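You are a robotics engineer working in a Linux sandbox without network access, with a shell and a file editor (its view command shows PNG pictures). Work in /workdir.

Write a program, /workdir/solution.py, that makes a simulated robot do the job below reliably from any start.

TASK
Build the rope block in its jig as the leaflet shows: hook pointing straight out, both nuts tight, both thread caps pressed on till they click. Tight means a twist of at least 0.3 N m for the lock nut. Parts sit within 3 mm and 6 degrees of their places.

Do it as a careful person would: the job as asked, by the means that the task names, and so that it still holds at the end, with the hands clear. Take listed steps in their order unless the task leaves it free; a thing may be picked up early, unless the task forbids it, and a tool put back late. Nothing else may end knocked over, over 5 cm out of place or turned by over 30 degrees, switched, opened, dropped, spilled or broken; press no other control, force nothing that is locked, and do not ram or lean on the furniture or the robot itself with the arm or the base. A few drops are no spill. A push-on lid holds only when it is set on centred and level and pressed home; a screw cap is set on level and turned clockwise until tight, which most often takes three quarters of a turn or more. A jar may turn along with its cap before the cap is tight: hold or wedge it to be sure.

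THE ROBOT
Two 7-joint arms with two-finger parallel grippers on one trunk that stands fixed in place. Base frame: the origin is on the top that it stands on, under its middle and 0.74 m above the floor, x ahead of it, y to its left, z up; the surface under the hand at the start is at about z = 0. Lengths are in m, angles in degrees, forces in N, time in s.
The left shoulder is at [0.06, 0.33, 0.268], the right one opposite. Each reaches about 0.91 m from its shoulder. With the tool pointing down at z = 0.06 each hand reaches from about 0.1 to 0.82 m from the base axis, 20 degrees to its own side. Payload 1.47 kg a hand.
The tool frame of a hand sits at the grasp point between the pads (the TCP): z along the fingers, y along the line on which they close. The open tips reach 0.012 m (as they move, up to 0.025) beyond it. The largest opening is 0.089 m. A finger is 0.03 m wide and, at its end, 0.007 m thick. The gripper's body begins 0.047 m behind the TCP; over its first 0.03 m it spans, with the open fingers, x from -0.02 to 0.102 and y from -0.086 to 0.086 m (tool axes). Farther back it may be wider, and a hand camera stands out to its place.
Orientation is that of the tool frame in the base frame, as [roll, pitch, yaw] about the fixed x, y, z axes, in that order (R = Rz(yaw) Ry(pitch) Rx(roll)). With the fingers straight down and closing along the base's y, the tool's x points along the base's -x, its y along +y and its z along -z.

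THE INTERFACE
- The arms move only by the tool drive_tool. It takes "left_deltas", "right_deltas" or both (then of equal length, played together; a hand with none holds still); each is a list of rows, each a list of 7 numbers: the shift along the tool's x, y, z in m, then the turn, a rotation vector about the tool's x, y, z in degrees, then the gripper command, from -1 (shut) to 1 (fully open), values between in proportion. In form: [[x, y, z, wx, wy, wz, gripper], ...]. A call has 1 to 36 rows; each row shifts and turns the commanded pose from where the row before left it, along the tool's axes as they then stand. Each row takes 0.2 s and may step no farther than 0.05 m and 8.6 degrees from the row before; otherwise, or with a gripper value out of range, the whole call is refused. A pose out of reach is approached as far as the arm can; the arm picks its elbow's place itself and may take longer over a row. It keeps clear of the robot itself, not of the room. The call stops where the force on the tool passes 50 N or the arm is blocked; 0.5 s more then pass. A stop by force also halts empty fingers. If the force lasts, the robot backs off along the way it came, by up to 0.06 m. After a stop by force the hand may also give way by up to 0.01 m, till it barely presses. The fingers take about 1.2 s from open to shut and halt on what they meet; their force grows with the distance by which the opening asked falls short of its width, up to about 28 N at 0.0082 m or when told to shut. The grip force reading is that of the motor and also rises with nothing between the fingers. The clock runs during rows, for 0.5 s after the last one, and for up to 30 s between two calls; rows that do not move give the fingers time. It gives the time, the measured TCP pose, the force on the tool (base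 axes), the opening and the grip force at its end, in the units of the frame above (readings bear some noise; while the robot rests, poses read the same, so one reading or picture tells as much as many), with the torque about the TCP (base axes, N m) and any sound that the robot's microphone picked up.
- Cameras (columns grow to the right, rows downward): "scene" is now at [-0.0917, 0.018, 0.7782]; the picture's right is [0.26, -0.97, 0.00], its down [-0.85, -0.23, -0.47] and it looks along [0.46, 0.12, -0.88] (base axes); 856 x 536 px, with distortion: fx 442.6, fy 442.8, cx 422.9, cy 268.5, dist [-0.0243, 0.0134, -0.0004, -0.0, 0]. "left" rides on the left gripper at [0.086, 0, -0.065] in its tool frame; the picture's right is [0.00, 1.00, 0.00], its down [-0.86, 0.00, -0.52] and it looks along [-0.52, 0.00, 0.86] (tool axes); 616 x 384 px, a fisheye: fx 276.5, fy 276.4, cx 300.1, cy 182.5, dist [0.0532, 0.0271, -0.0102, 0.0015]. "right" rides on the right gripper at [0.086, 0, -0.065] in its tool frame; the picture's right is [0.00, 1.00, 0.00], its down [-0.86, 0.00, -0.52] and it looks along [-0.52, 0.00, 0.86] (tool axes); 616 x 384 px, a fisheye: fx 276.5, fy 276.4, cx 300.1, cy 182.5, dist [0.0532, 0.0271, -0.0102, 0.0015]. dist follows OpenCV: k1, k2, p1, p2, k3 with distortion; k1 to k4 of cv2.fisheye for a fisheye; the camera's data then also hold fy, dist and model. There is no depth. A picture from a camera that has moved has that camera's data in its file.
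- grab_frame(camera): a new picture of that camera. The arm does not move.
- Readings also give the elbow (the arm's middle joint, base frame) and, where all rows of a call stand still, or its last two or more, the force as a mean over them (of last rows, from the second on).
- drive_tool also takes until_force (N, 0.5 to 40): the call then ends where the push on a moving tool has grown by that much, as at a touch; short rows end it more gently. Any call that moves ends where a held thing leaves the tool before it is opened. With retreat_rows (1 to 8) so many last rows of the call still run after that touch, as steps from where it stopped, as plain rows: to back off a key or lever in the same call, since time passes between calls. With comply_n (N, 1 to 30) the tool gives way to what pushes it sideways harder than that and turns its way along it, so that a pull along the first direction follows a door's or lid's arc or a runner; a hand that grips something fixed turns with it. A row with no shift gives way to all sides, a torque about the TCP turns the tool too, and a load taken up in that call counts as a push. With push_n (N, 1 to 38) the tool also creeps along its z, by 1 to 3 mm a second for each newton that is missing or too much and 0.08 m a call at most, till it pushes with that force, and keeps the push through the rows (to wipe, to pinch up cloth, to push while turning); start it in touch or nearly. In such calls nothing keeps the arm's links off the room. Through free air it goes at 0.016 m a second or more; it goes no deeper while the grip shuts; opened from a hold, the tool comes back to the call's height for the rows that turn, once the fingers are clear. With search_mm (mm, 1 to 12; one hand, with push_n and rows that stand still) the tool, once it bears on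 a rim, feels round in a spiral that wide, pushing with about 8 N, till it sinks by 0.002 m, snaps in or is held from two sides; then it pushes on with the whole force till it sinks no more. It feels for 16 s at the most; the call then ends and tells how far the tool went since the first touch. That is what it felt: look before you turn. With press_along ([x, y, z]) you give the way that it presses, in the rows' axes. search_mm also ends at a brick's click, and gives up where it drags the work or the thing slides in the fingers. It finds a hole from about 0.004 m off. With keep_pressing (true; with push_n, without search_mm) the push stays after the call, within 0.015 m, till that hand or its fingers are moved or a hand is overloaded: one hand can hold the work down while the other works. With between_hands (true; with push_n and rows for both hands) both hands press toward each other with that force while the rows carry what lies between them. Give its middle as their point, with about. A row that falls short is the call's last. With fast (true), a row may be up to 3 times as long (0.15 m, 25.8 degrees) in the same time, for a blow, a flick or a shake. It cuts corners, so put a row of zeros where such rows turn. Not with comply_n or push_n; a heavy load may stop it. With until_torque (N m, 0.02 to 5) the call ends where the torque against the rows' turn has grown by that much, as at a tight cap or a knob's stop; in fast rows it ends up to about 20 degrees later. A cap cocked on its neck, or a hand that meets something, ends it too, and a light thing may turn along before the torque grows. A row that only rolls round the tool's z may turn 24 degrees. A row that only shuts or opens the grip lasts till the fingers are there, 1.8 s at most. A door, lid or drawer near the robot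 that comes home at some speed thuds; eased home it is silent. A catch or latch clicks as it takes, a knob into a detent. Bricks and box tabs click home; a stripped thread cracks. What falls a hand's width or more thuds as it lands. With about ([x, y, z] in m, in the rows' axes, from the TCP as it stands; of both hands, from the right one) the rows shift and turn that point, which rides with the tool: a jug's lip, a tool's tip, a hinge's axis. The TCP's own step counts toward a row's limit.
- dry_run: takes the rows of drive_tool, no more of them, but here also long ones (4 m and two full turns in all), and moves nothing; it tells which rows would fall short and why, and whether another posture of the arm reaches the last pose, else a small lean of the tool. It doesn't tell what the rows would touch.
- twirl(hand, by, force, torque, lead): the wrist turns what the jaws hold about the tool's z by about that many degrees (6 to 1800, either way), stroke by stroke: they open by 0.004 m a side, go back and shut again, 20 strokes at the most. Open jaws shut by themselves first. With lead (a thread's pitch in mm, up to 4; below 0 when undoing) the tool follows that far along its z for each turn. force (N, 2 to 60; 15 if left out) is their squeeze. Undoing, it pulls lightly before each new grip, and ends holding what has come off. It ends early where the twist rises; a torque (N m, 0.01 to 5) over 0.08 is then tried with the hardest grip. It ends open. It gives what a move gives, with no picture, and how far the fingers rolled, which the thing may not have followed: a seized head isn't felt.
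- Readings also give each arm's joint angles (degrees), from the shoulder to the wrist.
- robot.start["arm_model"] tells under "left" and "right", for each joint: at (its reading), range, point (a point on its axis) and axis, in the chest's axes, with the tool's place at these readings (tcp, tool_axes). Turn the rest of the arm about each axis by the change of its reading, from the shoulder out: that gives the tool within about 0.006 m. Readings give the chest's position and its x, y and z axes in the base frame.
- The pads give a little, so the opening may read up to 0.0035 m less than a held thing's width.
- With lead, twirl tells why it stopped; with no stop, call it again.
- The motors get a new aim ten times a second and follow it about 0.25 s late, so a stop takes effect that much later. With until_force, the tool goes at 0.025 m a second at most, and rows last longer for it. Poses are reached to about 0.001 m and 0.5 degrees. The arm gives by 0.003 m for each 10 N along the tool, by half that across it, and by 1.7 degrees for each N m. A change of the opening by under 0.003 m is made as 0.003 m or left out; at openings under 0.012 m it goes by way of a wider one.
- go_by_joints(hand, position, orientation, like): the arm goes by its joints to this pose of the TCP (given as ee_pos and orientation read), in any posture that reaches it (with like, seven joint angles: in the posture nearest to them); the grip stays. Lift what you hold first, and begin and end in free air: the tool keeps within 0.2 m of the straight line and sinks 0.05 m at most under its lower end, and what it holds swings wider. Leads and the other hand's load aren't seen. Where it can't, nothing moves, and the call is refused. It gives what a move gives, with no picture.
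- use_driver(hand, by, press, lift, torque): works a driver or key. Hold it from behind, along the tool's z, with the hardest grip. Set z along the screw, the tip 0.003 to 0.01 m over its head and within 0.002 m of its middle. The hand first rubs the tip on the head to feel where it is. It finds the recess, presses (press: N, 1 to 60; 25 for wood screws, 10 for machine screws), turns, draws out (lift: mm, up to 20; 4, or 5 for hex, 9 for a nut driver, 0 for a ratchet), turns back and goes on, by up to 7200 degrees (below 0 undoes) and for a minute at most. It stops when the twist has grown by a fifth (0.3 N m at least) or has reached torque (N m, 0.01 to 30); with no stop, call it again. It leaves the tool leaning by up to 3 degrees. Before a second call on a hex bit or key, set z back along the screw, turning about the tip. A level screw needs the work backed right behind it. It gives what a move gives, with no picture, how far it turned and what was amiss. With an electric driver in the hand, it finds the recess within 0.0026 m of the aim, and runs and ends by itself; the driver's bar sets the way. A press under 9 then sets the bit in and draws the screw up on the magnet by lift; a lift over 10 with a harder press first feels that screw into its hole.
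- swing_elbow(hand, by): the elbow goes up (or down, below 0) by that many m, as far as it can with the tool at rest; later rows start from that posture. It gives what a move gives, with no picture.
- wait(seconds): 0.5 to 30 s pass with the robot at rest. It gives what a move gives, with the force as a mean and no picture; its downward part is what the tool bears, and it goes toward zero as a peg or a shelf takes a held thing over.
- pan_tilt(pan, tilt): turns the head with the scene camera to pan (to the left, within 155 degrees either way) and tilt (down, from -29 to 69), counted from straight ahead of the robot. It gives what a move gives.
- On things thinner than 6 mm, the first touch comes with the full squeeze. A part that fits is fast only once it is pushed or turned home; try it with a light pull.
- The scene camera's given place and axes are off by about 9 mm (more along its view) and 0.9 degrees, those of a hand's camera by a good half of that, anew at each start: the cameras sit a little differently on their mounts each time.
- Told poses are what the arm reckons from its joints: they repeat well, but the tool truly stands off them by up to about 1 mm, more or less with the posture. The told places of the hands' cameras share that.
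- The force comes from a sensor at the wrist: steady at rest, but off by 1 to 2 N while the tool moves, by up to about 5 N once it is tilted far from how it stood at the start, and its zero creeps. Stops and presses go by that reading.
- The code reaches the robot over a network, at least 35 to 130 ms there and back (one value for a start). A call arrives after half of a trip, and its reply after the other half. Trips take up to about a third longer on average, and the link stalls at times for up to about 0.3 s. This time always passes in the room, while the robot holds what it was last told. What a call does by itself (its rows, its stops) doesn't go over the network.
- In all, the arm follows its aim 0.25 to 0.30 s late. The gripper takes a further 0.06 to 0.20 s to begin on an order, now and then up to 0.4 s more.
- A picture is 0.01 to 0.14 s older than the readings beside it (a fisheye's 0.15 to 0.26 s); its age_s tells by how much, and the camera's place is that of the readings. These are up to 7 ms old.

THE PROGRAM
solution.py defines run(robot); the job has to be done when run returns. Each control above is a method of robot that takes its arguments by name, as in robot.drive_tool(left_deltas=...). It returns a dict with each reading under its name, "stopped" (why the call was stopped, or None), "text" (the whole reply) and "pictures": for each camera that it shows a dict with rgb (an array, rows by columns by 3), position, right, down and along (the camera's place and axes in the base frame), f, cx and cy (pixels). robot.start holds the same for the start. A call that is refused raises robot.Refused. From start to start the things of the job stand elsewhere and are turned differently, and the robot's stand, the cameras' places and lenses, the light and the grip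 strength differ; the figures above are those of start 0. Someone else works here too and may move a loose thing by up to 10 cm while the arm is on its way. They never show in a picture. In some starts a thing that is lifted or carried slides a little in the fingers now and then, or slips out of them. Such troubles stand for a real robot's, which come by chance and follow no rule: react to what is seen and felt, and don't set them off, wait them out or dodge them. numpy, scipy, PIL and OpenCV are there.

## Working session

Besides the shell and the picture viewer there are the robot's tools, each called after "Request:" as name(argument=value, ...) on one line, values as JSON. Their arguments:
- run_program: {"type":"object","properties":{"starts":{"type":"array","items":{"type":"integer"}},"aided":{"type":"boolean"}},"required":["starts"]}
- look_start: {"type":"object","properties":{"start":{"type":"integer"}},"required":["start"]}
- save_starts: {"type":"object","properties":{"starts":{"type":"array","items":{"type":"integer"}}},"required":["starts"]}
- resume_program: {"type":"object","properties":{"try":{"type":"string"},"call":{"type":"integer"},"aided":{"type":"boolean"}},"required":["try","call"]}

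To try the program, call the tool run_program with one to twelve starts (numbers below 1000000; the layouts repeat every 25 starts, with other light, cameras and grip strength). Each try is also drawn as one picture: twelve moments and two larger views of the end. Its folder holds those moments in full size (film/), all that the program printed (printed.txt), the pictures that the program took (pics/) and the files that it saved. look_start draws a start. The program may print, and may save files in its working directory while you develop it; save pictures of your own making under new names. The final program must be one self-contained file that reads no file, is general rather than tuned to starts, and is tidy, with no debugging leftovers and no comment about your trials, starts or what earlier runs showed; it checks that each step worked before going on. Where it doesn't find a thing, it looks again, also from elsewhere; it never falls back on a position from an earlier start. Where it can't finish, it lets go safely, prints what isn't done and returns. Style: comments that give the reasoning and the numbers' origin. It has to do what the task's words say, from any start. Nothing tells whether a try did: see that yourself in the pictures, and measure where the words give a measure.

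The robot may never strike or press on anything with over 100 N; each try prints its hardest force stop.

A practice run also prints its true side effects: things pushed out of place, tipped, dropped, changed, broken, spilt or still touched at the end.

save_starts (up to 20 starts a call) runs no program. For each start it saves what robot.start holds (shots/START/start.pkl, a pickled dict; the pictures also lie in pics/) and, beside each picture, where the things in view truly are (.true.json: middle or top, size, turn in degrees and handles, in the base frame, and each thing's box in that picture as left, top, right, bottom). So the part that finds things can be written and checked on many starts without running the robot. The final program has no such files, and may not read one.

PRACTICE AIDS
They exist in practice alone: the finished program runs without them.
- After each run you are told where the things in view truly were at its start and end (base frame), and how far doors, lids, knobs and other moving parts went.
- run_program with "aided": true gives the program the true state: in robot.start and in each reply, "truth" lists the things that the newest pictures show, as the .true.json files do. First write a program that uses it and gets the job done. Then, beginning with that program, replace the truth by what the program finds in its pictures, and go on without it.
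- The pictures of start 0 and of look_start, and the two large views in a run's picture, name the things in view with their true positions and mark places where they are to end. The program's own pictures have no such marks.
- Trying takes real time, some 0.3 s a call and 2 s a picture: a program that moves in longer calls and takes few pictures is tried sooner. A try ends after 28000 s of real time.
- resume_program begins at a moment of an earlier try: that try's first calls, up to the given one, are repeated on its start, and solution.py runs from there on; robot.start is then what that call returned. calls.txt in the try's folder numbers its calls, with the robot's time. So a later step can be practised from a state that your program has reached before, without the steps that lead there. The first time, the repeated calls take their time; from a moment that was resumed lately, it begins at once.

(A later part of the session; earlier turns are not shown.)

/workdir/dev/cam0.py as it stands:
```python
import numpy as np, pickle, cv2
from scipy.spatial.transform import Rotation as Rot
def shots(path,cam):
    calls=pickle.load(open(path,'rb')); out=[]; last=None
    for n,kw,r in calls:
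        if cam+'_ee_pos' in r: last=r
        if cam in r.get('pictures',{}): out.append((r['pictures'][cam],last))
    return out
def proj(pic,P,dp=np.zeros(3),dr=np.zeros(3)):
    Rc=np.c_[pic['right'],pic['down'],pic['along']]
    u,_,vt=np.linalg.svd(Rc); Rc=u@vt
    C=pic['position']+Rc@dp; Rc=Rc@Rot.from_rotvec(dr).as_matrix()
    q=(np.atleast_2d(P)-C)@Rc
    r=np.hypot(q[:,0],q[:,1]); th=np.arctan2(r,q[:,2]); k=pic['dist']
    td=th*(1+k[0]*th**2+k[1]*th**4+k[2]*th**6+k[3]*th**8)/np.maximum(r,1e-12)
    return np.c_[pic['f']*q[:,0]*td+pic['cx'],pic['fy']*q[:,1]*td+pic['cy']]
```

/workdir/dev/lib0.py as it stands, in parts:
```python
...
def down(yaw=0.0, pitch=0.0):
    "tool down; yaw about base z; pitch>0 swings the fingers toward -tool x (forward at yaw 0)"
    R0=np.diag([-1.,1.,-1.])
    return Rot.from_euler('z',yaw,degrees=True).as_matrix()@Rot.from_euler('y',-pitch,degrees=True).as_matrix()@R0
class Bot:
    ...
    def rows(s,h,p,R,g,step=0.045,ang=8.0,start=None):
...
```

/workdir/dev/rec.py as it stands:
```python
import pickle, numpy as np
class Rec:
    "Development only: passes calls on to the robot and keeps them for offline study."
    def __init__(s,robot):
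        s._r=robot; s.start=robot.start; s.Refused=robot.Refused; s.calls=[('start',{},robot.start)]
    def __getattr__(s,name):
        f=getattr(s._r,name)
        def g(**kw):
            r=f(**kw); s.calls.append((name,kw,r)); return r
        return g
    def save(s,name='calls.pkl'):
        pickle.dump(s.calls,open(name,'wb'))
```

View /tmp/m_a.png

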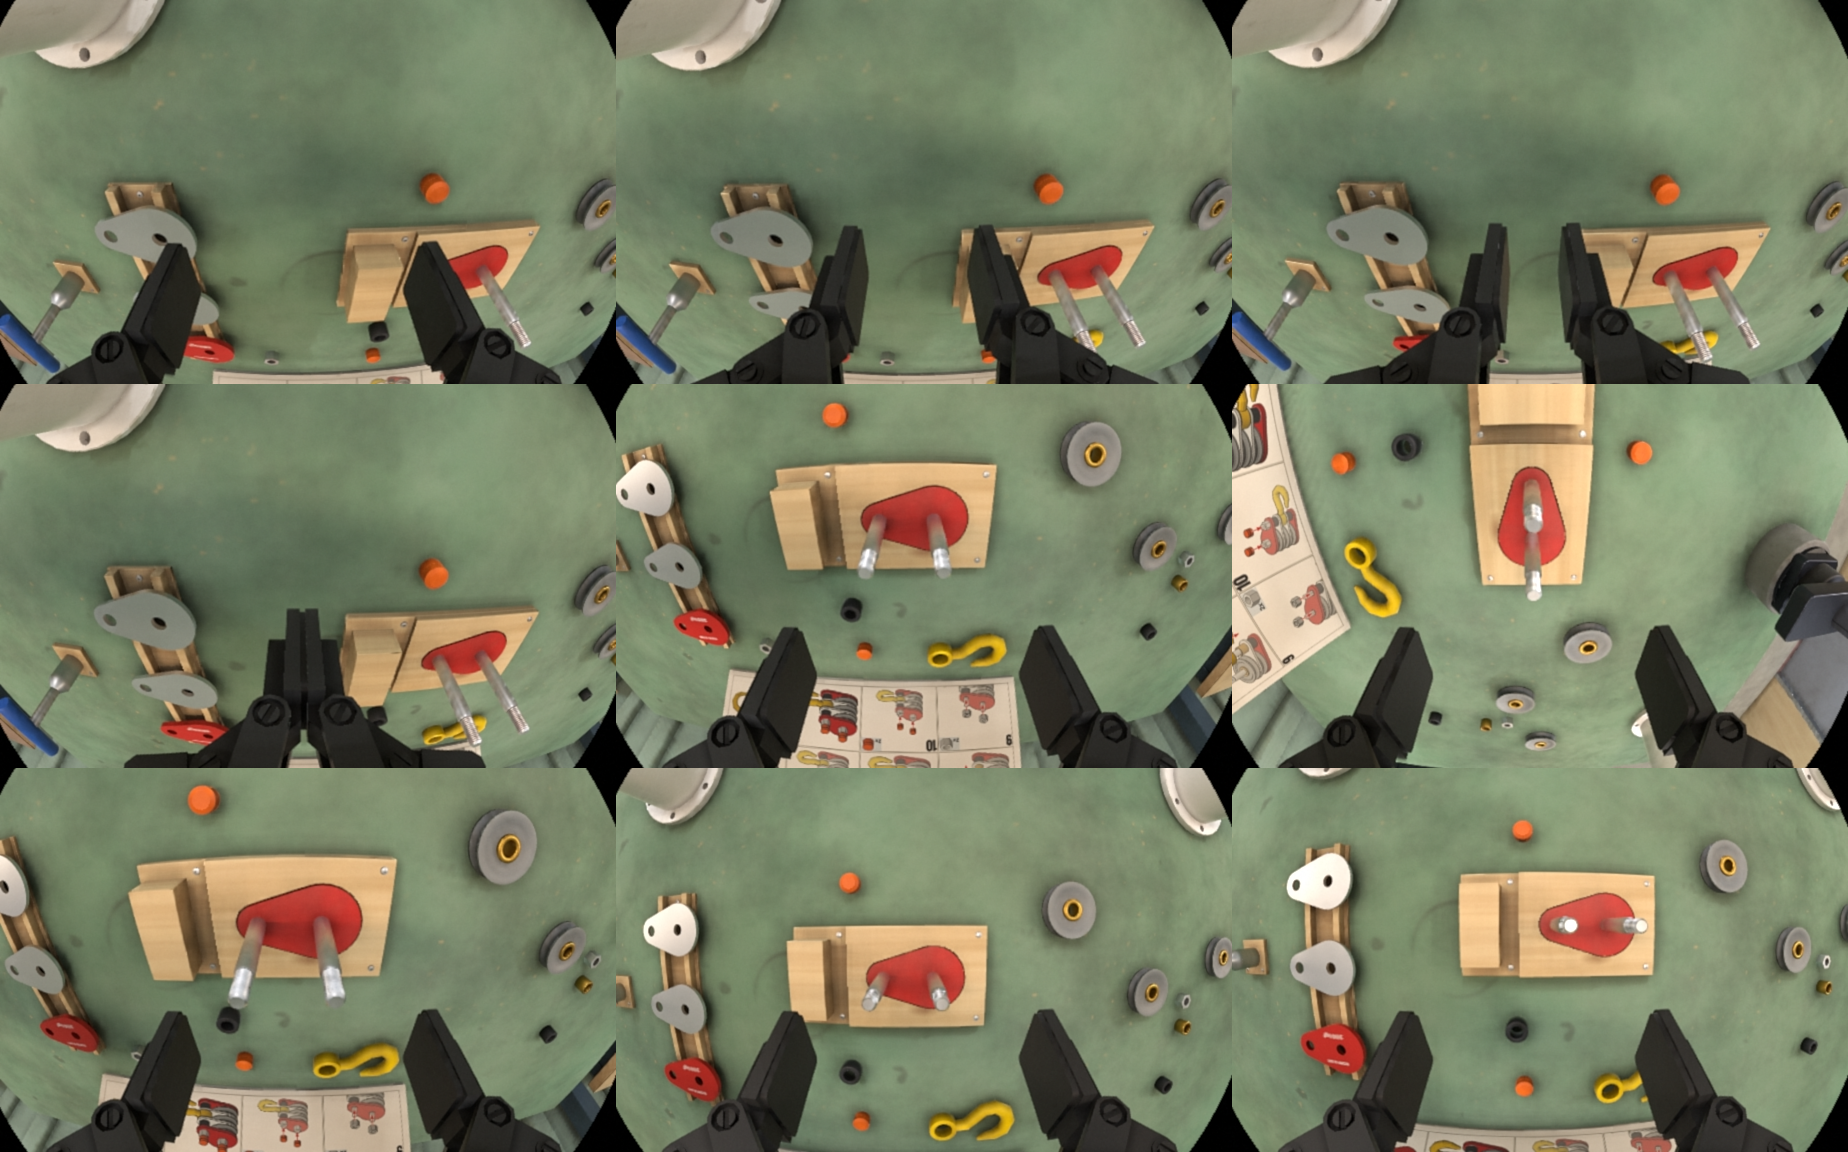

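```bash
cd /workdir/dev && cat > cal0.py <<'EOF'
from cam0 import *
from scipy.optimize import least_squares
from scipy.ndimage import map_coordinates
import sys
S=shots('../runs/005_start1/calls.pkl','right')[9:]
def outline(R,r,L,n=160):
    a=np.linspace(0,2*np.pi,n,endpoint=False); t=np.arccos((R-r)/L)
    # by arc length
    l1=R*(2*np.pi-2*t); l2=np.sqrt(L*L-(R-r)**2); l3=2*r*t
    P=[];N=[]
    for u in np.linspace(t,2*np.pi-t,70): P.append([R*np.cos(u),R*np.sin(u)]);N.append([np.cos(u),np.sin(u)])
    for u in np.linspace(-t,t,25): P.append([L+r*np.cos(u),r*np.sin(u)]);N.append([np.cos(u),np.sin(u)])
    for sg in (1,-1):
        n_=np.array([np.cos(t),sg*np.sin(t)])
        for w in np.linspace(0.05,.95,22): P.append((1-w)*R*n_+w*(np.array([L,0])+r*n_));N.append(n_)
    return np.array(P),np.array(N)
def world(x):
    P,N=outline(*x[9:12]); c,s=np.cos(x[8]),np.sin(x[8]); M=np.array([[c,s],[-s,c]])
    return np.c_[P@M+x[6:8],np.full(len(P),0.012)],np.c_[N@M,np.zeros(len(P))]
x=np.r_[np.zeros(6),0.3,-0.030,-np.pi/2,0.029,0.015,0.046]
for it,rng in enumerate((16,10,5,3,3)):
    obs=[]
    P,N=world(x)
    for pic,r in S:
        im=pic['rgb'].astype(np.float32); F=im[...,1]
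        uv=proj(pic,P,x[:3],x[3:6]); n=proj(pic,P+N*1e-4,x[:3],x[3:6])-uv
        T=np.c_[-N[:,1],N[:,0],N[:,2]]; t=proj(pic,P+T*1e-4,x[:3],x[3:6])-uv; t/=np.linalg.norm(t,axis=1)[:,None]
        nn=np.c_[t[:,1],-t[:,0]]; nn*=np.sign((nn*n).sum(1))[:,None]
        s=np.arange(-rng,rng+.01,.25); q=uv[:,None]+nn[:,None]*s[None,:,None]
        red=(im[...,0]-2*im[...,1])/(im.sum(2)+10)
        pr=map_coordinates(cv2.GaussianBlur(F,(0,0),.7),[q[...,1],q[...,0]],order=1,mode='nearest'); g=np.gradient(pr,axis=1); k=g.argmax(1)
        e=uv+nn*s[k][:,None]
        ins=map_coordinates(red,[(e-3*nn)[:,1],(e-3*nn)[:,0]],order=1); 
        ok=(ins>0.15)&(g.max(1)>4)
        obs.append((e,nn,ok))
    def res(x,per=False):
        P,N=world(x); o=[((proj(pic,P,x[:3],x[3:6])-e)*nn).sum(1)[ok] for (pic,r),(e,nn,ok) in zip(S,obs)]
        return o if per else np.concatenate(o)
    x=least_squares(res,x,loss='soft_l1',f_scale=.5,x_scale=1e-3).x
    print(np.round(x[:3]*1e3,2),np.round(np.degrees(x[3:6]),2),np.round(x[6:8]*1e3,2),np.degrees(x[8]).round(2),np.round(x[9:]*1e3,2),[round(float(np.median(abs(o))),2) for o in res(x,True)])
np.save('/tmp/cal1.npy',x)
def ortho(pic,c,z,half,res):
    g=np.mgrid[half[0]:-half[0]:-res,half[1]:-half[1]:-res]
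    P=np.c_[g[0].ravel()+c[0],g[1].ravel()+c[1],np.full(g[0].size,z)]
    uv=proj(pic,P,x[:3],x[3:6]).reshape(g[0].shape+(2,)).astype(np.float32)
    im=cv2.remap(pic['rgb'],uv[...,0],uv[...,1],cv2.INTER_CUBIC)
    for v in np.arange(-.2,.2,.01):
        i=int(round((half[0]-v)/res)); j=int(round((half[1]-v)/res)); col=(255,0,255) if abs(v)<1e-6 else (0,0,255)
        if 0<=i<im.shape[0]: im[i,::4]=col
        if 0<=j<im.shape[1]: im[::4,j]=col
    return im
from PIL import Image
A=ortho(S[6][0],x[6:8]+[0,-.04],0.012,(.06,.11),.00025)
B=ortho(S[6][0],x[6:8]+[0,-.04],0.096,(.03,.11),.00025)
# T: divider and hook from the first run's views
import json
def load(n):
    p=json.load(open(f'../runs/004_start1/pics/{n}.json')); p={k:(np.array(v) if isinstance(v,list) else v) for k,v in p.items()}; p['rgb']=np.array(Image.open(f'../runs/004_start1/pics/{n}.png').convert('RGB')); return p
C=ortho(load('031_right'),[.34,-.323],0.018,(.06,.11),.00025)
D=ortho(load('022_right'),[.471,.017],0.0075,(.04,.11),.00025)
Image.fromarray(np.hstack([np.vstack([A,B,np.zeros_like(B)[:80]]),np.vstack([C,D])])).save('/tmp/m_a.png')
EOF
python3 cal0.py
```

```text
[-2.48 -0.85  0.73] [0.15 0.69 0.57] [300.51 -29.64] -90.34 [30.53 16.46 45.94] [0.75, 0.23, 0.43, 1.22, 0.37, 0.24, 0.19, 0.17, 0.14, 0.51, 0.33]
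[-2.47 -0.91  0.66] [0.14 0.69 0.56] [300.46 -29.66] -90.26 [30.57 16.43 46.09] [0.76, 0.17, 0.41, 1.26, 0.29, 0.23, 0.21, 0.24, 0.24, 0.48, 0.24]
[-2.45 -0.9   0.65] [0.14 0.68 0.59] [300.47 -29.65] -90.3 [30.56 16.43 46.1 ] [0.75, 0.23, 0.48, 1.27, 0.27, 0.25, 0.23, 0.24, 0.23, 0.48, 0.27]
[-2.4  -0.89  0.65] [0.14 0.67 0.59] [300.47 -29.66] -90.31 [30.57 16.42 46.11] [0.74, 0.25, 0.5, 1.24, 0.26, 0.25, 0.24, 0.25, 0.24, 0.5, 0.26]
[-2.43 -0.9   0.67] [0.14 0.67 0.6 ] [300.47 -29.65] -90.31 [30.56 16.42 46.1 ] [0.76, 0.24, 0.48, 1.27, 0.26, 0.25, 0.22, 0.24, 0.25, 0.5, 0.26]/workdir/dev/cal0.py:7: RuntimeWarning: invalid value encountered in arccos
  a=np.linspace(0,2*np.pi,n,endpoint=False); t=np.arccos((R-r)/L)
/workdir/dev/cal0.py:9: RuntimeWarning: invalid value encountered in sqrt
  l1=R*(2*np.pi-2*t); l2=np.sqrt(L*L-(R-r)**2); l3=2*r*t
```

View /tmp/m_a.png

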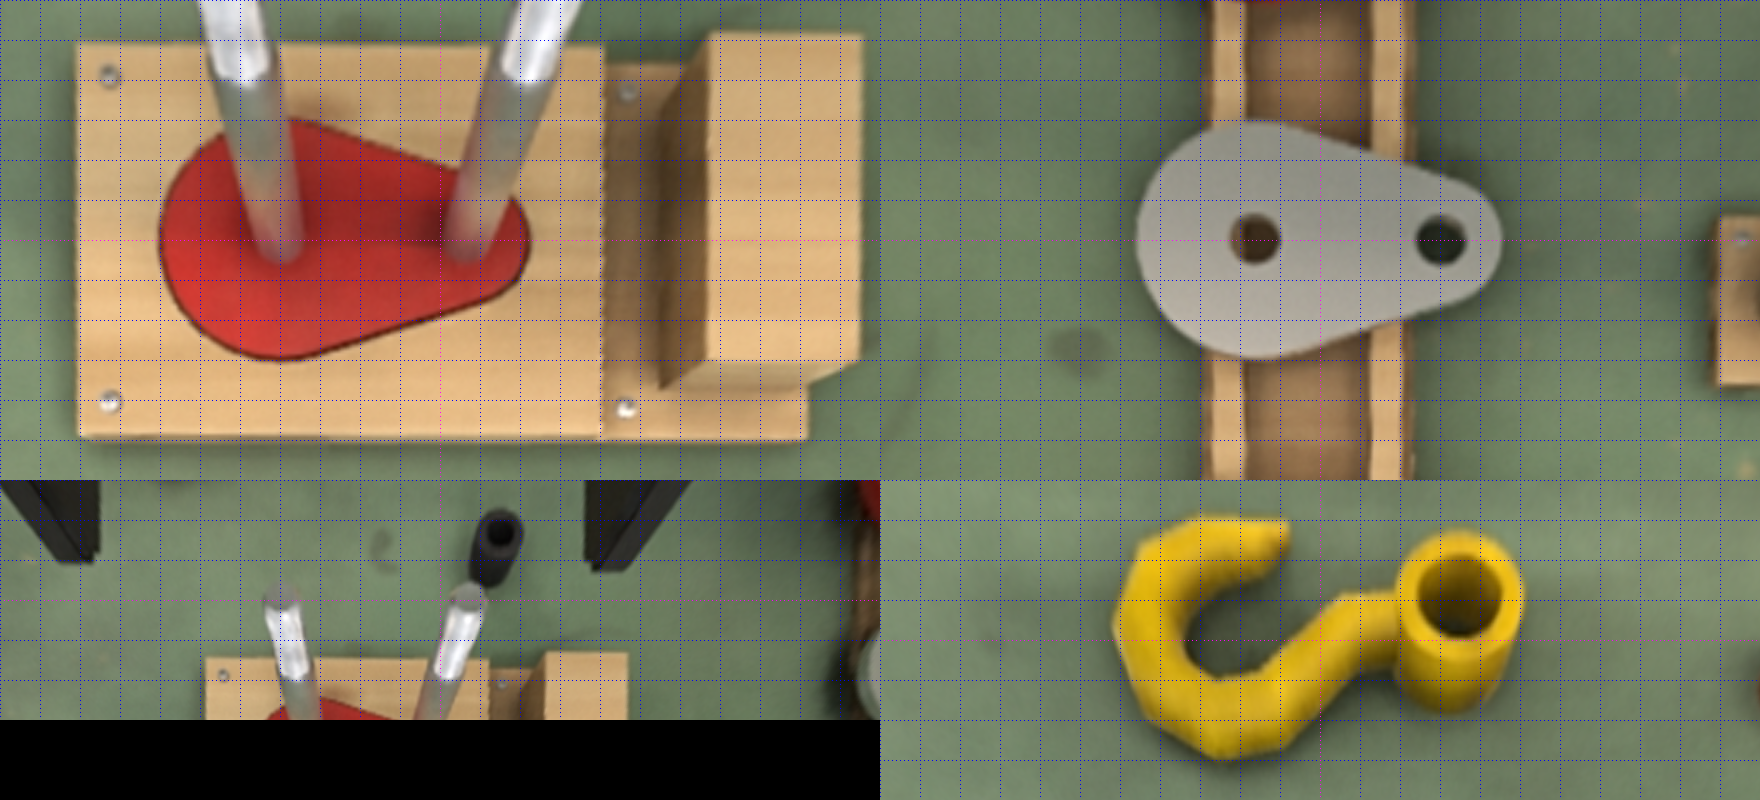

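```bash
cd /workdir && cat > dev/lib1.py <<'EOF'
import numpy as np, math
from scipy.spatial.transform import Rotation as Rot
from lib0 import down
def tip(w): return np.interp(w,[0,.011,.022,.033,.045,.056,.067,.089],[.025,.0255,.0254,.025,.024,.022,.0198,.0124])
class H:
    def __init__(s,robot,name,g=1.0):
        s.r=robot;s.n=name;s.last=robot.start;s.g=g;s.sync()
    def meas(s): return np.array(s.last[s.n+'_ee_pos'],float),Rot.from_euler('xyz',s.last[s.n+'_orientation'],degrees=True).as_matrix()
    def sync(s): s.p,s.R=s.meas()
    def yaw(s): return math.degrees(math.atan2(-s.R[1,0],-s.R[0,0]))
    def show(s,tag=''):
        l=s.last;n=s.n
        print(f"{n[0]} {tag} t={l['time']} p={l[n+'_ee_pos']} o={l[n+'_orientation']} F={l[n+'_ft_force']} M={l[n+'_moment']} w={l[n+'_grip_width']} gf={l[n+'_gripper_force']}",(l['stopped'] or '')[:400],{k:v for k,v in l.items() if not k.startswith(('left_','right_','chest','head','left joints','right joints')) and k not in('text','time','stopped','pictures','truth')})
    def move(s,p=None,R=None,w=None,step=.04,ang=8,rest=0,tag='',quiet=False,**kw):
        p=s.p if p is None else np.array(p,float); R=s.R if R is None else R
        if w is not None: s.g=float(np.clip(w/.0445-1,-1,1))
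        rv=Rot.from_matrix(s.R.T@R).as_rotvec(degrees=True)
        n=max(1,math.ceil(np.linalg.norm(p-s.p)/step),math.ceil(np.linalg.norm(rv)/ang)); rows=[];Rc=s.R
        for i in range(n):
            rows.append([*map(float,Rc.T@(p-s.p)/n),*map(float,rv/n),s.g]); Rc=Rc@Rot.from_rotvec(rv/n,degrees=True).as_matrix()
        rows+=[[0,0,0,0,0,0,s.g]]*rest
        while rows:
            s.last=s.r.drive_tool(**{s.n+'_deltas':rows[:36]},**kw); rows=rows[36:]
            if s.last['stopped']: break
        s.p,s.R=p,R
        if s.last['stopped'] or 'push_n' in kw or 'comply_n' in kw: s.sync()
        if not quiet or s.last['stopped']: s.show(tag)
    def z(s,z,**kw): s.move([*s.p[:2],z],**kw)
    def call(s,name,**kw):
        s.last=getattr(s.r,name)(**kw); s.show(name); s.sync()
    def pic(s,cam=None):
        r=s.r.grab_frame(camera=cam or s.n); return r
def near(r,c,rad=.12):
    for t in r.get('truth',[]):
        if np.hypot(t['centre'][0]-c[0],t['centre'][1]-c[1])<rad: print('      T',t['name'],t['centre'],t['yaw'],t['tilt'],t['foot_top_z'])
EOF
cat > solution.py <<'EOF'
import sys; sys.path.insert(0,'/workdir/dev')
from lib1 import *
from rec import Rec
def run(robot):
    robot=Rec(robot)
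    try: go(robot)
    finally: robot.save()
def go(robot):
    L,R=H(robot,'left'),H(robot,'right')
    A=np.array([.3004,-.0297]);B=np.array([.3003,-.0757])
    park={'left':[.33,.33,.2],'right':[.33,-.33,.2]}
    def do(h,xy,yaw,w,z0,grip_z,pin,seat,yaw2,tag):
        print('==',tag)
        h.move([*xy,.17],down(yaw),w=w+.016,quiet=True)
        h.z(z0+grip_z+tip(w),step=.025,rest=1,tag='down')
        h.move(w=0,rest=1,tag='grip'); h.pic()
        zt=.096+grip_z+tip(w)
        h.z(zt+.02,step=.025,quiet=True)
        h.move([*pin,zt+.02],down(yaw2),quiet=True)
        h.z(zt+.004,rest=2,tag='above'); near(h.pic(),pin,.06)
        h.z(seat+grip_z+tip(w)-.002,step=.005,until_force=6,tag='insert')
        h.move(w=w+.010,rest=1,quiet=True)
        h.z(.16,rest=1,quiet=True); near(h.pic(),pin,.09)
    L.move(park['left'],down(-90),quiet=True)
    do(R,[.401,-.113],-90,.022,0,.006,B,.012,-90,'spacer')
    do(R,[.235,.108],-90,.056,0,.002,A,.012,-90,'sheave')
    do(R,[.25,-.307],-90,.058,.014,-.001,A,.028,-90,'divider')
    R.move(park['right'],quiet=True)
    L.move(park['left'],down(0),quiet=True) 
    L.move(park['left'],down(90),quiet=True) 
    do(L,[.378,.308],90,.019,0,.004,B,.032,90,'bush')
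    do(L,[.325,.227],90,.056,0,.002,A,.032,90,'sheave')
    L.move(park['left'],quiet=True)
EOF
```

```text
(no output)
```

Request:
run_program(starts=[1], aided=true)

```text
start 1: the program ran to its end; ended at 111 s after 65 calls; force stops 0; side effects: none; picture: runs/006_start1/film.png
truly, at the start (base frame, m): rope sheave middle [0.286, 0.375, 0.008], turned 148.0 degrees; rope sheave middle [0.325, 0.227, 0.008], turned 17.0 degrees; rope sheave middle [0.235, 0.108, 0.008], turned 155.0 degrees; divider plate middle [0.25, -0.323, 0.016], turned -90.0 degrees; black spacer middle [0.401, -0.113, 0.008], turned -75.0 degrees; divider plate middle [0.34, -0.323, 0.016], turned -90.0 degrees; black spacer middle [0.463, 0.296, 0.008], turned -43.0 degrees; top cheek plate middle [0.43, -0.323, 0.017], turned -90.0 degrees; brass hook bush middle [0.378, 0.308, 0.008], turned -171.0 degrees; lifting hook middle [0.471, 0.017, 0.008], turned 93.0 degrees; lock nut middle [0.341, 0.301, 0.006], turned 4.0 degrees; thread cap middle [0.467, -0.107, 0.008], turned 108.0 degrees; lock nut middle [0.466, -0.237, 0.006], turned 136.0 degrees; thread cap middle [0.212, -0.106, 0.008], turned 99.0 degrees; block leaflet middle [0.627, -0.119, 0.133], turned -90.0 degrees; pinned cheek plate middle [0.3, -0.046, 0.051], turned -90.0 degrees
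truly, at the end (base frame, m): rope sheave middle [0.286, 0.375, 0.008], turned 148.0 degrees; rope sheave middle [0.325, 0.227, 0.008], turned 17.0 degrees; rope sheave middle [0.3, -0.029, 0.02], turned 157.0 degrees; divider plate middle [0.3, -0.046, 0.03], turned -89.0 degrees; black spacer middle [0.3, -0.075, 0.02], turned -67.0 degrees; divider plate middle [0.34, -0.323, 0.016], turned -90.0 degrees; black spacer middle [0.463, 0.296, 0.008], turned -43.0 degrees; top cheek plate middle [0.43, -0.323, 0.017], turned -90.0 degrees; brass hook bush middle [0.378, 0.308, 0.008], turned -171.0 degrees; lifting hook middle [0.471, 0.017, 0.008], turned 93.0 degrees; lock nut middle [0.341, 0.301, 0.006], turned 4.0 degrees; thread cap middle [0.467, -0.107, 0.008], turned 108.0 degrees; lock nut middle [0.466, -0.237, 0.006], turned 136.0 degrees; thread cap middle [0.212, -0.106, 0.008], turned 99.0 degrees; blue box spanner middle [0.33, -0.45, 0.054], turned 0.0 degrees; pinned cheek plate middle [0.3, -0.045, 0.051], turned -89.0 degrees
 as the tool got {'stopped in row 15 (right hand)': "the force on the tool changed by as much as was asked; the commanded pose now lies on the row's line, as far along as the tool got"}
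      T rope sheave [0.3, -0.029, 0.02] 157.0 0 [0.012, 0.028]
      T divider plate [0.3, -0.046, 0.03] -89.0 0 [0.028, 0.032]
      T black spacer [0.3, -0.075, 0.02] -67.0 0 [0.012, 0.028]
      T pinned cheek plate [0.3, -0.045, 0.051] -89.0 0 [0.006, 0.096]
== bush
l down t=72.7 p=[0.3948, 0.2993, 0.0482] o=[179.9, 0.3, -75.6] F=[0.0, -0.5, 0.3] M=[0.07, 0.01, 0.01] w=0.0348 gf=0.0  {}
l grip t=74.3 p=[0.3949, 0.2993, 0.0482] o=[-180.0, 0.2, -75.6] F=[0.0, -0.6, 0.3] M=[0.08, 0.0, 0.01] w=0.0 gf=22.3  {}
l above t=81.5 p=[0.4137, -0.0921, 0.1489] o=[179.8, 0.0, -75.7] F=[0.0, -0.6, 0.2] M=[0.08, 0.0, 0.01] w=0.0 gf=22.6  {}
      T rope sheave [0.3, -0.029, 0.02] 157.0 0 [0.012, 0.028]
      T divider plate [0.3, -0.046, 0.03] -89.0 0 [0.028, 0.032]
      T black spacer [0.3, -0.075, 0.02] -67.0 0 [0.012, 0.028]
      T pinned cheek plate [0.3, -0.045, 0.051] -89.0 0 [0.006, 0.096]
l insert t=85.0 p=[0.4141, -0.092, 0.078] o=[179.7, 0.1, -75.7] F=[0.1, -0.5, 0.1] M=[0.07, 0.02, 0.02] w=0.0 gf=22.2  {}
      T rope sheave [0.3, -0.029, 0.02] 157.0 0 [0.012, 0.028]
      T divider plate [0.3, -0.046, 0.03] -89.0 0 [0.028, 0.032]
      T black spacer [0.3, -0.075, 0.02] -67.0 0 [0.012, 0.028]
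      T pinned cheek plate [0.3, -0.045, 0.051] -89.0 0 [0.006, 0.096]
== sheave
l down t=92.4 p=[0.3635, 0.2067, 0.0433] o=[179.9, 0.0, -75.7] F=[0.2, -0.2, 0.3] M=[0.02, 0.04, 0.01] w=0.072 gf=0.1  {}
l grip t=94.5 p=[0.3635, 0.2066, 0.0434] o=[179.9, -0.1, -75.7] F=[0.0, -0.2, 0.3] M=[0.02, 0.01, 0.01] w=0.0 gf=22.2  {}
l above t=101.1 p=[0.4028, -0.0478, 0.1435] o=[179.9, 0.1, -75.7] F=[0.4, -0.3, 0.4] M=[0.05, 0.06, 0.0] w=0.0 gf=22.1  {}
      T rope sheave [0.3, -0.029, 0.02] 157.0 0 [0.012, 0.028]
      T divider plate [0.3, -0.046, 0.03] -89.0 0 [0.028, 0.032]
      T black spacer [0.3, -0.075, 0.02] -67.0 0 [0.012, 0.028]
      T pinned cheek plate [0.3, -0.045, 0.051] -89.0 0 [0.006, 0.096]
l insert t=104.8 p=[0.4035, -0.0481, 0.0723] o=[179.9, 0.1, -75.7] F=[0.2, -0.6, -0.1] M=[0.09, 0.04, 0.01] w=0.0 gf=21.8  {}
      T rope sheave [0.3, -0.029, 0.02] 157.0 0 [0.012, 0.028]
      T divider plate [0.3, -0.046, 0.03] -89.0 0 [0.028, 0.032]
      T black spacer [0.3, -0.075, 0.02] -67.0 0 [0.012, 0.028]
      T pinned cheek plate [0.3, -0.045, 0.051] -89.0 0 [0.006, 0.096]
```

```bash
cd /workdir; d=$(ls -d runs/* | tail -1); echo $d; cat $d/printed.txt | cut -c1-330 | sed 's/the force on the tool changed by as much as was asked.*got/TOUCH/' | head -70
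```

```text
runs/006_start1
== spacer
r down t=7.9 p=[0.4009, -0.113, 0.0307] o=[-179.9, 0.0, 90.0] F=[0.6, 0.0, 0.3] M=[0.01, 0.08, 0.0] w=0.0376 gf=0.1  {}
r grip t=9.5 p=[0.4009, -0.113, 0.0307] o=[-179.9, 0.0, 90.0] F=[0.4, 0.1, 0.2] M=[0.0, 0.08, 0.01] w=0.0212 gf=27.7  {}
r above t=13.9 p=[0.3002, -0.076, 0.131] o=[-179.9, 0.0, 90.0] F=[0.6, -0.4, 0.2] M=[0.06, 0.08, 0.0] w=0.0212 gf=28.1  {}
      T black spacer [0.3, -0.076, 0.108] -74.0 0 [0.1, 0.116]
      T pinned cheek plate [0.3, -0.046, 0.051] -90.0 0 [0.006, 0.096]
r insert t=18.4 p=[0.3006, -0.0754, 0.0496] o=[-179.9, 0.0, 90.1] F=[0.3, 1.0, 0.6] M=[0.0, 0.04, 0.01] w=0.0212 gf=27.6 stopped in row 19 (right hand): TOUCH {'stopped in row 19 (right hand)': "the force 
      T black spacer [0.3, -0.076, 0.02] -68.0 0 [0.012, 0.028]
      T pinned cheek plate [0.301, -0.045, 0.051] -90.0 0 [0.006, 0.096]
== sheave
r down t=25.1 p=[0.2348, 0.1078, 0.0243] o=[-179.9, 0.0, 90.1] F=[0.9, -0.1, 0.2] M=[0.02, 0.12, 0.0] w=0.072 gf=0.0  {}
r grip t=27.2 p=[0.235, 0.1076, 0.0242] o=[180.0, 0.0, 90.1] F=[0.6, -0.4, 0.2] M=[0.04, 0.09, 0.01] w=0.056 gf=27.4  {}
r above t=31.6 p=[0.2992, -0.0295, 0.124] o=[179.9, 0.0, 90.0] F=[0.4, 0.3, -1.6] M=[-0.04, 0.06, 0.01] w=0.056 gf=27.2  {}
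      T rope sheave [0.299, -0.029, 0.108] 155.0 0 [0.1, 0.116]
      T black spacer [0.3, -0.076, 0.02] -68.0 0 [0.012, 0.028]
      T pinned cheek plate [0.301, -0.045, 0.051] -90.0 0 [0.006, 0.096]
r insert t=35.7 p=[0.3, -0.0297, 0.0497] o=[-180.0, 0.0, 90.0] F=[0.4, -0.3, -1.7] M=[0.04, 0.05, 0.01] w=0.056 gf=27.4 stopped in row 17 (right hand): TOUCH {'stopped in row 17 (right hand)': "the force o
      T rope sheave [0.3, -0.029, 0.02] 157.0 0 [0.012, 0.028]
      T black spacer [0.3, -0.075, 0.02] -67.0 0 [0.012, 0.028]
      T pinned cheek plate [0.3, -0.045, 0.051] -89.0 0 [0.006, 0.096]
== divider
r down t=45.4 p=[0.2497, -0.3073, 0.0353] o=[179.9, 0.0, 89.9] F=[0.1, 0.1, 0.5] M=[0.0, 0.02, 0.0] w=0.0736 gf=0.1  {}
r grip t=47.0 p=[0.2499, -0.3072, 0.0358] o=[-180.0, -0.1, 89.9] F=[-0.9, -0.2, 3.8] M=[-0.03, 0.02, -0.02] w=0.058 gf=26.8  {}
r above t=53.9 p=[0.3001, -0.0296, 0.1206] o=[-180.0, -0.1, 90.0] F=[0.4, 0.2, -1.1] M=[-0.02, 0.06, 0.01] w=0.058 gf=26.5  {}
      T rope sheave [0.3, -0.029, 0.02] 157.0 0 [0.012, 0.028]
      T divider plate [0.3, -0.046, 0.101] -89.0 0 [0.099, 0.103]
      T black spacer [0.3, -0.075, 0.02] -67.0 0 [0.012, 0.028]
      T pinned cheek plate [0.3, -0.045, 0.051] -89.0 0 [0.006, 0.096]
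r insert t=57.8 p=[0.3006, -0.0289, 0.0499] o=[-180.0, -0.1, 90.0] F=[0.1, -0.5, 0.8] M=[0.03, 0.03, 0.0] w=0.058 gf=27.3 stopped in row 15 (right hand): TOUCH {'stopped in row 15 (right hand)': "the force
      T rope sheave [0.3, -0.029, 0.02] 157.0 0 [0.012, 0.028]
      T divider plate [0.3, -0.046, 0.03] -89.0 0 [0.028, 0.032]
      T black spacer [0.3, -0.075, 0.02] -67.0 0 [0.012, 0.028]
      T pinned cheek plate [0.3, -0.045, 0.051] -89.0 0 [0.006, 0.096]
== bush
l down t=72.7 p=[0.3948, 0.2993, 0.0482] o=[179.9, 0.3, -75.6] F=[0.0, -0.5, 0.3] M=[0.07, 0.01, 0.01] w=0.0348 gf=0.0  {}
l grip t=74.3 p=[0.3949, 0.2993, 0.0482] o=[-180.0, 0.2, -75.6] F=[0.0, -0.6, 0.3] M=[0.08, 0.0, 0.01] w=0.0 gf=22.3  {}
l above t=81.5 p=[0.4137, -0.0921, 0.1489] o=[179.8, 0.0, -75.7] F=[0.0, -0.6, 0.2] M=[0.08, 0.0, 0.01] w=0.0 gf=22.6  {}
      T rope sheave [0.3, -0.029, 0.02] 157.0 0 [0.012, 0.028]
      T divider plate [0.3, -0.046, 0.03] -89.0 0 [0.028, 0.032]
      T black spacer [0.3, -0.075, 0.02] -67.0 0 [0.012, 0.028]
      T pinned cheek plate [0.3, -0.045, 0.051] -89.0 0 [0.006, 0.096]
l insert t=85.0 p=[0.4141, -0.092, 0.078] o=[179.7, 0.1, -75.7] F=[0.1, -0.5, 0.1] M=[0.07, 0.02, 0.02] w=0.0 gf=22.2  {}
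      T rope sheave [0.3, -0.029, 0.02] 157.0 0 [0.012, 0.028]
      T divider plate [0.3, -0.046, 0.03] -89.0 0 [0.028, 0.032]
      T black spacer [0.3, -0.075, 0.02] -67.0 0 [0.012, 0.028]
      T pinned cheek plate [0.3, -0.045, 0.051] -89.0 0 [0.006, 0.096]
== sheave
l down t=92.4 p=[0.3635, 0.2067, 0.0433] o=[179.9, 0.0, -75.7] F=[0.2, -0.2, 0.3] M=[0.02, 0.04, 0.01] w=0.072 gf=0.1  {}
l grip t=94.5 p=[0.3635, 0.2066, 0.0434] o=[179.9, -0.1, -75.7] F=[0.0, -0.2, 0.3] M=[0.02, 0.01, 0.01] w=0.0 gf=22.2  {}
l above t=101.1 p=[0.4028, -0.0478, 0.1435] o=[179.9, 0.1, -75.7] F=[0.4, -0.3, 0.4] M=[0.05, 0.06, 0.0] w=0.0 gf=22.1  {}
      T rope sheave [0.3, -0.029, 0.02] 157.0 0 [0.012, 0.028]
      T divider plate [0.3, -0.046, 0.03] -89.0 0 [0.028, 0.032]
      T black spacer [0.3, -0.075, 0.02] -67.0 0 [0.012, 0.028]
      T pinned cheek plate [0.3, -0.045, 0.051] -89.0 0 [0.006, 0.096]
l insert t=104.8 p=[0.4035, -0.0481, 0.0723] o=[179.9, 0.1, -75.7] F=[0.2, -0.6, -0.1] M=[0.09, 0.04, 0.01] w=0.0 gf=21.8  {}
      T rope sheave [0.3, -0.029, 0.02] 157.0 0 [0.012, 0.028]
      T divider plate [0.3, -0.046, 0.03] -89.0 0 [0.028, 0.032]
      T black spacer [0.3, -0.075, 0.02] -67.0 0 [0.012, 0.028]
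      T pinned cheek plate [0.3, -0.045, 0.051] -89.0 0 [0.006, 0.096]
```

```bash
cd /workdir && python3 - <<'EOF'
import pickle
for s in range(25):
    d=pickle.load(open(f'shots/{s}/start.pkl','rb')); print(s,d['left_joint angles'],d['right_joint angles'])
EOF
cat >> dev/lib1.py <<'EOF'
def wrap(a): return (a+180)%360-180
def travel(s,p,yaw,w=None,rest=0,tag='travel',quiet=True):
    sg=1 if s.n=='left' else -1; sh=np.array([.06,.33*sg]); p=np.array(p,float)
    if w is not None: s.g=float(np.clip(w/.0445-1,-1,1))
    pol=lambda q:(np.hypot(*(q[:2]-sh)),math.degrees(math.atan2(q[1]-sh[1],q[0]-sh[0])))
    (r0,a0),(r1,a1)=pol(s.p),pol(p); y0=s.yaw()
    tau0=sg*s.last[s.n+'_joint angles'][6]
    dy=wrap(tau0+(yaw-y0)-(a1-a0))-tau0+(a1-a0)
    n=max(1,math.ceil(abs(dy)/8),math.ceil(np.linalg.norm([r1-r0,max(r0,r1)*math.radians(a1-a0),p[2]-s.p[2]])/.035))
    rows=[];pc,Rc=s.p,s.R
    for i in range(1,n+1):
        u=i/n;r=r0+u*(r1-r0);a=math.radians(a0+u*(a1-a0));q=np.array([sh[0]+r*math.cos(a),sh[1]+r*math.sin(a),s.p[2]+u*(p[2]-s.p[2])]);Q=down(y0+u*dy)
        rows.append([*map(float,Rc.T@(q-pc)),*map(float,Rot.from_matrix(Rc.T@Q).as_rotvec(degrees=True)),s.g]);pc,Rc=q,Q
    rows+=[[0,0,0,0,0,0,s.g]]*rest
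    while rows:
        s.last=s.r.drive_tool(**{s.n+'_deltas':rows[:36]}); rows=rows[36:]
    s.p,s.R=pc,Rc
    if np.linalg.norm(s.meas()[0]-s.p)>.003: print('SHORT',s.last['text']); s.sync()
    print('   J',s.last[s.n+'_joint angles'])
    if not quiet: s.show(tag)
H.travel=travel
EOF
sed -i 's/(l\[.stopped.\] or ..)\[:400\],{k:v/(l["stopped"] or "")[:32],{k:v/; s/not k.startswith((.left_./not k.startswith(("stopped","left_"/' dev/lib1.py
sed -i "s/\"left_\",'right_'/\"left_\",'right_'/" dev/lib1.py
cat > solution.py <<'EOF'
import sys; sys.path.insert(0,'/workdir/dev')
from lib1 import *
from rec import Rec
def run(robot):
    robot=Rec(robot)
    try: go(robot)
    finally: robot.save()
def go(robot):
    L,R=H(robot,'left'),H(robot,'right')
    A=np.array([.3004,-.0297]);B=np.array([.3003,-.0757])
    park={'left':[.33,.33,.2],'right':[.33,-.33,.2]}
    def do(h,xy,yaw,w,z0,grip_z,pin,seat,yaw2,tag):
        print('==',tag)
        h.travel([*xy,.17],yaw,w=w+.016)
        h.z(z0+grip_z+tip(w),step=.025,rest=1,quiet=True)
        h.move(w=0,rest=1,tag='grip'); h.pic()
        zt=.096+grip_z+tip(w)
        h.z(zt+.02,step=.025,quiet=True)
        h.travel([*pin,zt+.02],yaw2)
        h.z(zt+.004,rest=2,tag='above'); h.pic()
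        h.z(seat+grip_z+tip(w)-.002,step=.005,until_force=6,tag='insert')
        h.move(w=w+.010,rest=1,quiet=True)
        h.z(.16,rest=1,quiet=True); r=h.pic(); return r
    L.travel(park['left'],90)
    do(R,[.401,-.113],-90,.022,0,.006,B,.012,-90,'spacer')
    do(R,[.235,.108],-90,.056,0,.002,A,.012,-90,'sheave')
    do(R,[.25,-.307],-90,.058,.014,-.001,A,.028,-90,'divider')
    R.travel(park['right'],-90)
    do(L,[.378,.308],90,.019,0,.004,B,.032,90,'bush')
    do(L,[.325,.227],90,.056,0,.002,A,.032,90,'sheave')
    L.travel(park['left'],90)
    # hook: yaw 93 -> eye at -0.034 along its axis, 0.003 aside
    c,s=np.cos(np.radians(93)),np.sin(np.radians(93))
    eye=np.array([.471,.017])+np.array([[c,-s],[s,c]])@[-.034,-.003]
    R.travel([*eye,.15],-87,w=.089,rest=2); R.pic()
    near(do(R,eye,-87,.030,0,.002,B,.032,90,'hook'),A)
    do(R,[.34,-.307],-90,.058,.014,-.001,A,.048,-90,'divider')
    R.travel(park['right'],-90)
    do(L,[.463,.296],90,.022,0,.004,B,.052,90,'spacer')
    do(L,[.286,.375],90,.056,0,.002,A,.052,90,'sheave')
    L.travel(park['left'],90)
    near(do(R,[.43,-.307],-90,.058,.014,-.001,A,.068,-90,'top'),A)
EOF
```

```text
0 [-32.4, -24.6, 11.3, 123.3, 4.7, 80.9, 157.2] [44.0, 3.0, 4.3, 101.5, -0.3, 75.5, -131.6]
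1 [84.7, -33.8, -49.5, 120.9, -25.1, 83.3, -136.3] [52.7, -9.4, -23.2, 115.7, -3.9, 72.9, -149.1]
2 [64.4, -20.3, -35.8, 120.9, -12.1, 76.1, -146.7] [56.0, -20.1, -18.1, 121.3, -6.3, 78.0, -139.8]
3 [-25.7, -14.8, 9.6, 119.6, 2.5, 75.0, 162.9] [39.0, -12.8, -0.7, 113.6, -0.1, 79.1, -141.5]
4 [-97.4, -18.8, 33.4, 114.3, 10.3, 81.7, 113.2] [36.4, -9.7, 3.6, 112.9, 0.5, 76.8, -140.3]
5 [32.5, -9.1, 7.4, 110.1, 1.2, 79.0, -140.4] [74.8, -41.1, -43.5, 127.0, -27.0, 85.9, -138.7]
6 [-77.0, -16.7, 53.2, 114.8, 13.9, 75.8, 151.7] [30.7, 10.9, 11.4, 96.2, -2.3, 73.1, -137.6]
7 [61.4, -25.4, -23.0, 120.4, -9.7, 83.2, -138.6] [61.5, -36.5, -24.9, 128.0, -14.6, 86.0, -138.0]
8 [38.4, -17.0, -2.5, 114.4, -0.7, 82.7, -143.8] [65.0, -38.8, -46.8, 129.6, -27.7, 80.5, -149.7]
9 [61.2, -25.7, -22.8, 118.5, -9.7, 85.5, -138.7] [76.9, -38.1, -43.5, 121.8, -25.1, 88.0, -138.9]
10 [61.3, -32.5, -23.6, 121.5, -12.6, 88.8, -138.9] [49.5, -18.1, -11.9, 114.8, -3.7, 82.9, -141.4]
11 [47.0, -38.3, -15.7, 125.9, -9.7, 91.2, -145.5] [48.0, -18.4, -10.9, 116.5, -3.5, 81.7, -141.8]
12 [60.9, -24.4, -22.2, 116.5, -9.0, 86.1, -138.8] [83.5, -51.5, -54.3, 129.6, -39.5, 87.4, -135.3]
13 [47.9, -15.0, -9.4, 111.3, -2.5, 83.5, -140.9] [73.0, -44.8, -40.6, 125.3, -27.4, 91.7, -139.0]
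14 [61.1, -22.7, -23.0, 124.1, -8.9, 77.2, -138.2] [58.7, -26.3, -21.2, 120.4, -9.3, 84.5, -139.6]
15 [52.1, -31.8, -30.8, 133.6, -16.2, 75.0, -150.5] [37.2, -8.0, 3.7, 111.2, 0.6, 76.8, -139.3]
16 [31.6, -28.3, -13.9, 127.0, -6.7, 80.6, -159.6] [55.0, -20.0, -16.9, 117.2, -5.8, 82.1, -140.2]
17 [-36.9, -26.0, 8.6, 120.3, 3.8, 85.3, 150.5] [35.9, 13.4, 7.6, 93.9, -1.8, 72.8, -136.2]
18 [61.6, -29.6, -24.3, 125.3, -11.8, 82.3, -138.2] [98.7, -24.1, -67.5, 118.7, -23.3, 72.7, -139.3]
19 [66.5, -41.1, -42.9, 125.5, -26.6, 87.4, -147.2] [27.0, 2.9, 8.6, 91.3, -0.4, 85.7, -144.4]
20 [61.4, -25.7, -23.0, 119.7, -9.8, 84.3, -138.5] [74.4, -41.6, -43.1, 127.0, -27.1, 86.4, -138.7]
21 [49.4, -9.4, -20.4, 117.1, -3.4, 71.7, -149.7] [61.7, -36.9, -24.5, 124.6, -14.3, 89.8, -138.1]
22 [73.1, -53.4, -51.3, 128.1, -38.8, 91.6, -144.8] [38.8, -6.4, 3.3, 111.5, 0.4, 75.0, -138.1]
23 [38.5, -19.7, -15.6, 123.8, -5.5, 75.4, -154.9] [82.9, -22.3, -49.9, 119.1, -17.4, 76.3, -140.5]
24 [-68.7, -23.1, 37.6, 127.8, 14.6, 71.5, 141.8] [44.2, 5.3, 5.5, 91.0, -0.5, 83.7, -130.2]
```

Request:
run_program(starts=[1], aided=true)

```text
start 1: the program ran to its end; ended at 196 s after 127 calls; force stops 0; side effects: none; picture: runs/007_start1/film.png
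truly, at the start (base frame, m): rope sheave middle [0.286, 0.375, 0.008], turned 148.0 degrees; rope sheave middle [0.325, 0.227, 0.008], turned 17.0 degrees; rope sheave middle [0.235, 0.108, 0.008], turned 155.0 degrees; divider plate middle [0.25, -0.323, 0.016], turned -90.0 degrees; black spacer middle [0.401, -0.113, 0.008], turned -75.0 degrees; divider plate middle [0.34, -0.323, 0.016], turned -90.0 degrees; black spacer middle [0.463, 0.296, 0.008], turned -43.0 degrees; top cheek plate middle [0.43, -0.323, 0.017], turned -90.0 degrees; brass hook bush middle [0.378, 0.308, 0.008], turned -171.0 degrees; lifting hook middle [0.471, 0.017, 0.008], turned 93.0 degrees; lock nut middle [0.341, 0.301, 0.006], turned 4.0 degrees; thread cap middle [0.467, -0.107, 0.008], turned 108.0 degrees; lock nut middle [0.466, -0.237, 0.006], turned 136.0 degrees; thread cap middle [0.212, -0.106, 0.008], turned 99.0 degrees; block leaflet middle [0.627, -0.119, 0.133], turned -90.0 degrees; pinned cheek plate middle [0.3, -0.046, 0.051], turned -90.0 degrees
truly, at the end (base frame, m): rope sheave middle [0.304, 0.021, 0.026], turned 153.0 degrees; rope sheave middle [0.3, -0.03, 0.036], turned 17.0 degrees; rope sheave middle [0.216, 0.175, 0.008], turned 155.0 degrees; divider plate middle [0.3, -0.046, 0.027], turned -90.0 degrees; divider plate middle [0.301, -0.044, 0.087], turned -89.0 degrees; black spacer middle [0.413, 0.004, 0.01], turned 59.0 degrees; top cheek plate middle [0.313, 0.043, 0.029], turned -86.0 degrees; brass hook bush middle [0.3, -0.076, 0.042], turned -146.0 degrees; lifting hook middle [0.302, -0.104, 0.065], turned -87.0 degrees; lock nut middle [0.341, 0.301, 0.006], turned 4.0 degrees; thread cap middle [0.467, -0.107, 0.008], turned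 108.0 degrees; lock nut middle [0.466, -0.237, 0.006], turned 136.0 degrees; thread cap middle [0.212, -0.106, 0.008], turned 99.0 degrees; pinned cheek plate middle [0.3, -0.046, 0.051], turned -90.0 degrees; block leaflet middle [0.627, -0.119, 0.133], turned -90.0 degrees; blue box spanner middle [0.33, -0.45, 0.054], turned 0.0 degrees
 0.9] M=[0.0, 0.11, -0.04] w=0.058 gf=26.7 stopped in row 6 (right hand): t {}
   J [82.9, -89.6, -52.7, 149.2, -56.7, 107.5, -32.5]
== spacer
   J [74.9, -21.1, -66.6, 134.7, -23.3, 56.7, -66.8]
l grip t=148.0 p=[0.4627, 0.296, 0.0304] o=[179.8, 0.0, -90.0] F=[-0.2, -0.4, 0.4] M=[0.06, -0.03, 0.0] w=0.022 gf=28.1  {}
   J [104.8, 8.5, -46.4, 123.9, 8.1, 50.4, -36.6]
l above t=154.3 p=[0.3003, -0.0774, 0.1397] o=[-179.9, -0.6, -90.0] F=[-2.5, 2.9, 17.6] M=[0.15, 0.08, 0.0] w=0.022 gf=28.0  {}
l insert t=155.7 p=[0.2998, -0.0776, 0.133] o=[180.0, -0.3, -90.1] F=[0.0, -1.3, 2.1] M=[0.07, 0.0, 0.0] w=0.0216 gf=27.5 stopped in row 4 (left hand): th {}
== sheave
   J [40.5, -69.3, -44.7, 162.1, -42.0, 82.4, -62.2]
l grip t=166.5 p=[0.2846, 0.3776, 0.0257] o=[179.9, 0.4, -89.7] F=[0.0, -0.2, 0.5] M=[0.1, -0.02, 0.0] w=0.0552 gf=27.8  {}
   J [105.6, -0.1, -49.4, 132.5, -0.2, 48.1, -33.3]
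l above t=173.4 p=[0.3003, -0.028, 0.1282] o=[180.0, -0.1, -89.8] F=[-1.6, 3.4, 8.7] M=[0.05, 0.11, -0.04] w=0.0548 gf=27.0  {}
l insert t=174.6 p=[0.2999, -0.0278, 0.126] o=[179.9, 0.4, -89.9] F=[-0.6, 0.2, -1.3] M=[-0.02, -0.07, 0.0] w=0.0548 gf=27.3 stopped in row 3 (left hand): th {}
   J [56.7, -60.3, -46.0, 152.9, -39.4, 80.2, -52.8]
== top
   J [97.8, -82.8, -67.0, 135.3, -68.1, 100.6, -33.3]
r grip t=186.4 p=[0.4291, -0.3072, 0.0358] o=[180.0, -0.2, 90.1] F=[-1.3, -0.2, 3.4] M=[0.0, -0.02, -0.03] w=0.058 gf=27.4  {}
   J [142.5, -71.7, -74.9, 136.6, -66.7, 86.4, 10.8]
r above t=192.0 p=[0.2997, -0.0295, 0.1226] o=[180.0, -0.3, 90.1] F=[-0.4, 1.0, 3.0] M=[-0.06, 0.01, -0.01] w=0.058 gf=27.5  {}
r insert t=193.3 p=[0.3001, -0.0297, 0.1208] o=[179.9, -0.6, 90.1] F=[-0.4, 1.0, -1.7] M=[0.03, -0.02, 0.01] w=0.058 gf=26.7 stopped in row 3 (right hand): t {}
      T rope sheave [0.304, 0.021, 0.026] 153.0 50 [-0.009, 0.06]
      T rope sheave [0.3, -0.03, 0.036] 17.0 4 [0.026, 0.046]
      T divider plate [0.3, -0.046, 0.027] -90.0 9 [0.018, 0.036]
      T black spacer [0.3, -0.076, 0.02] -68.0 0 [0.012, 0.028]
      T divider plate [0.301, -0.044, 0.087] -89.0 30 [0.061, 0.112]
      T black spacer [0.413, 0.004, 0.01] 59.0 90 [-0.004, 0.025]
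      T top cheek plate [0.313, 0.043, 0.029] -86.0 36 [-0.003, 0.06]
      T brass hook bush [0.3, -0.076, 0.042] -146.0 4 [0.034, 0.051]
      T lifting hook [0.302, -0.104, 0.065] -87.0 38 [0.027, 0.103]
      T thread cap [0.212, -0.106, 0.008] 99.0 0 [0.0, 0.015]
      T pinned cheek plate [0.3, -0.046, 0.051] -90.0 0 [0.006, 0.096]
```

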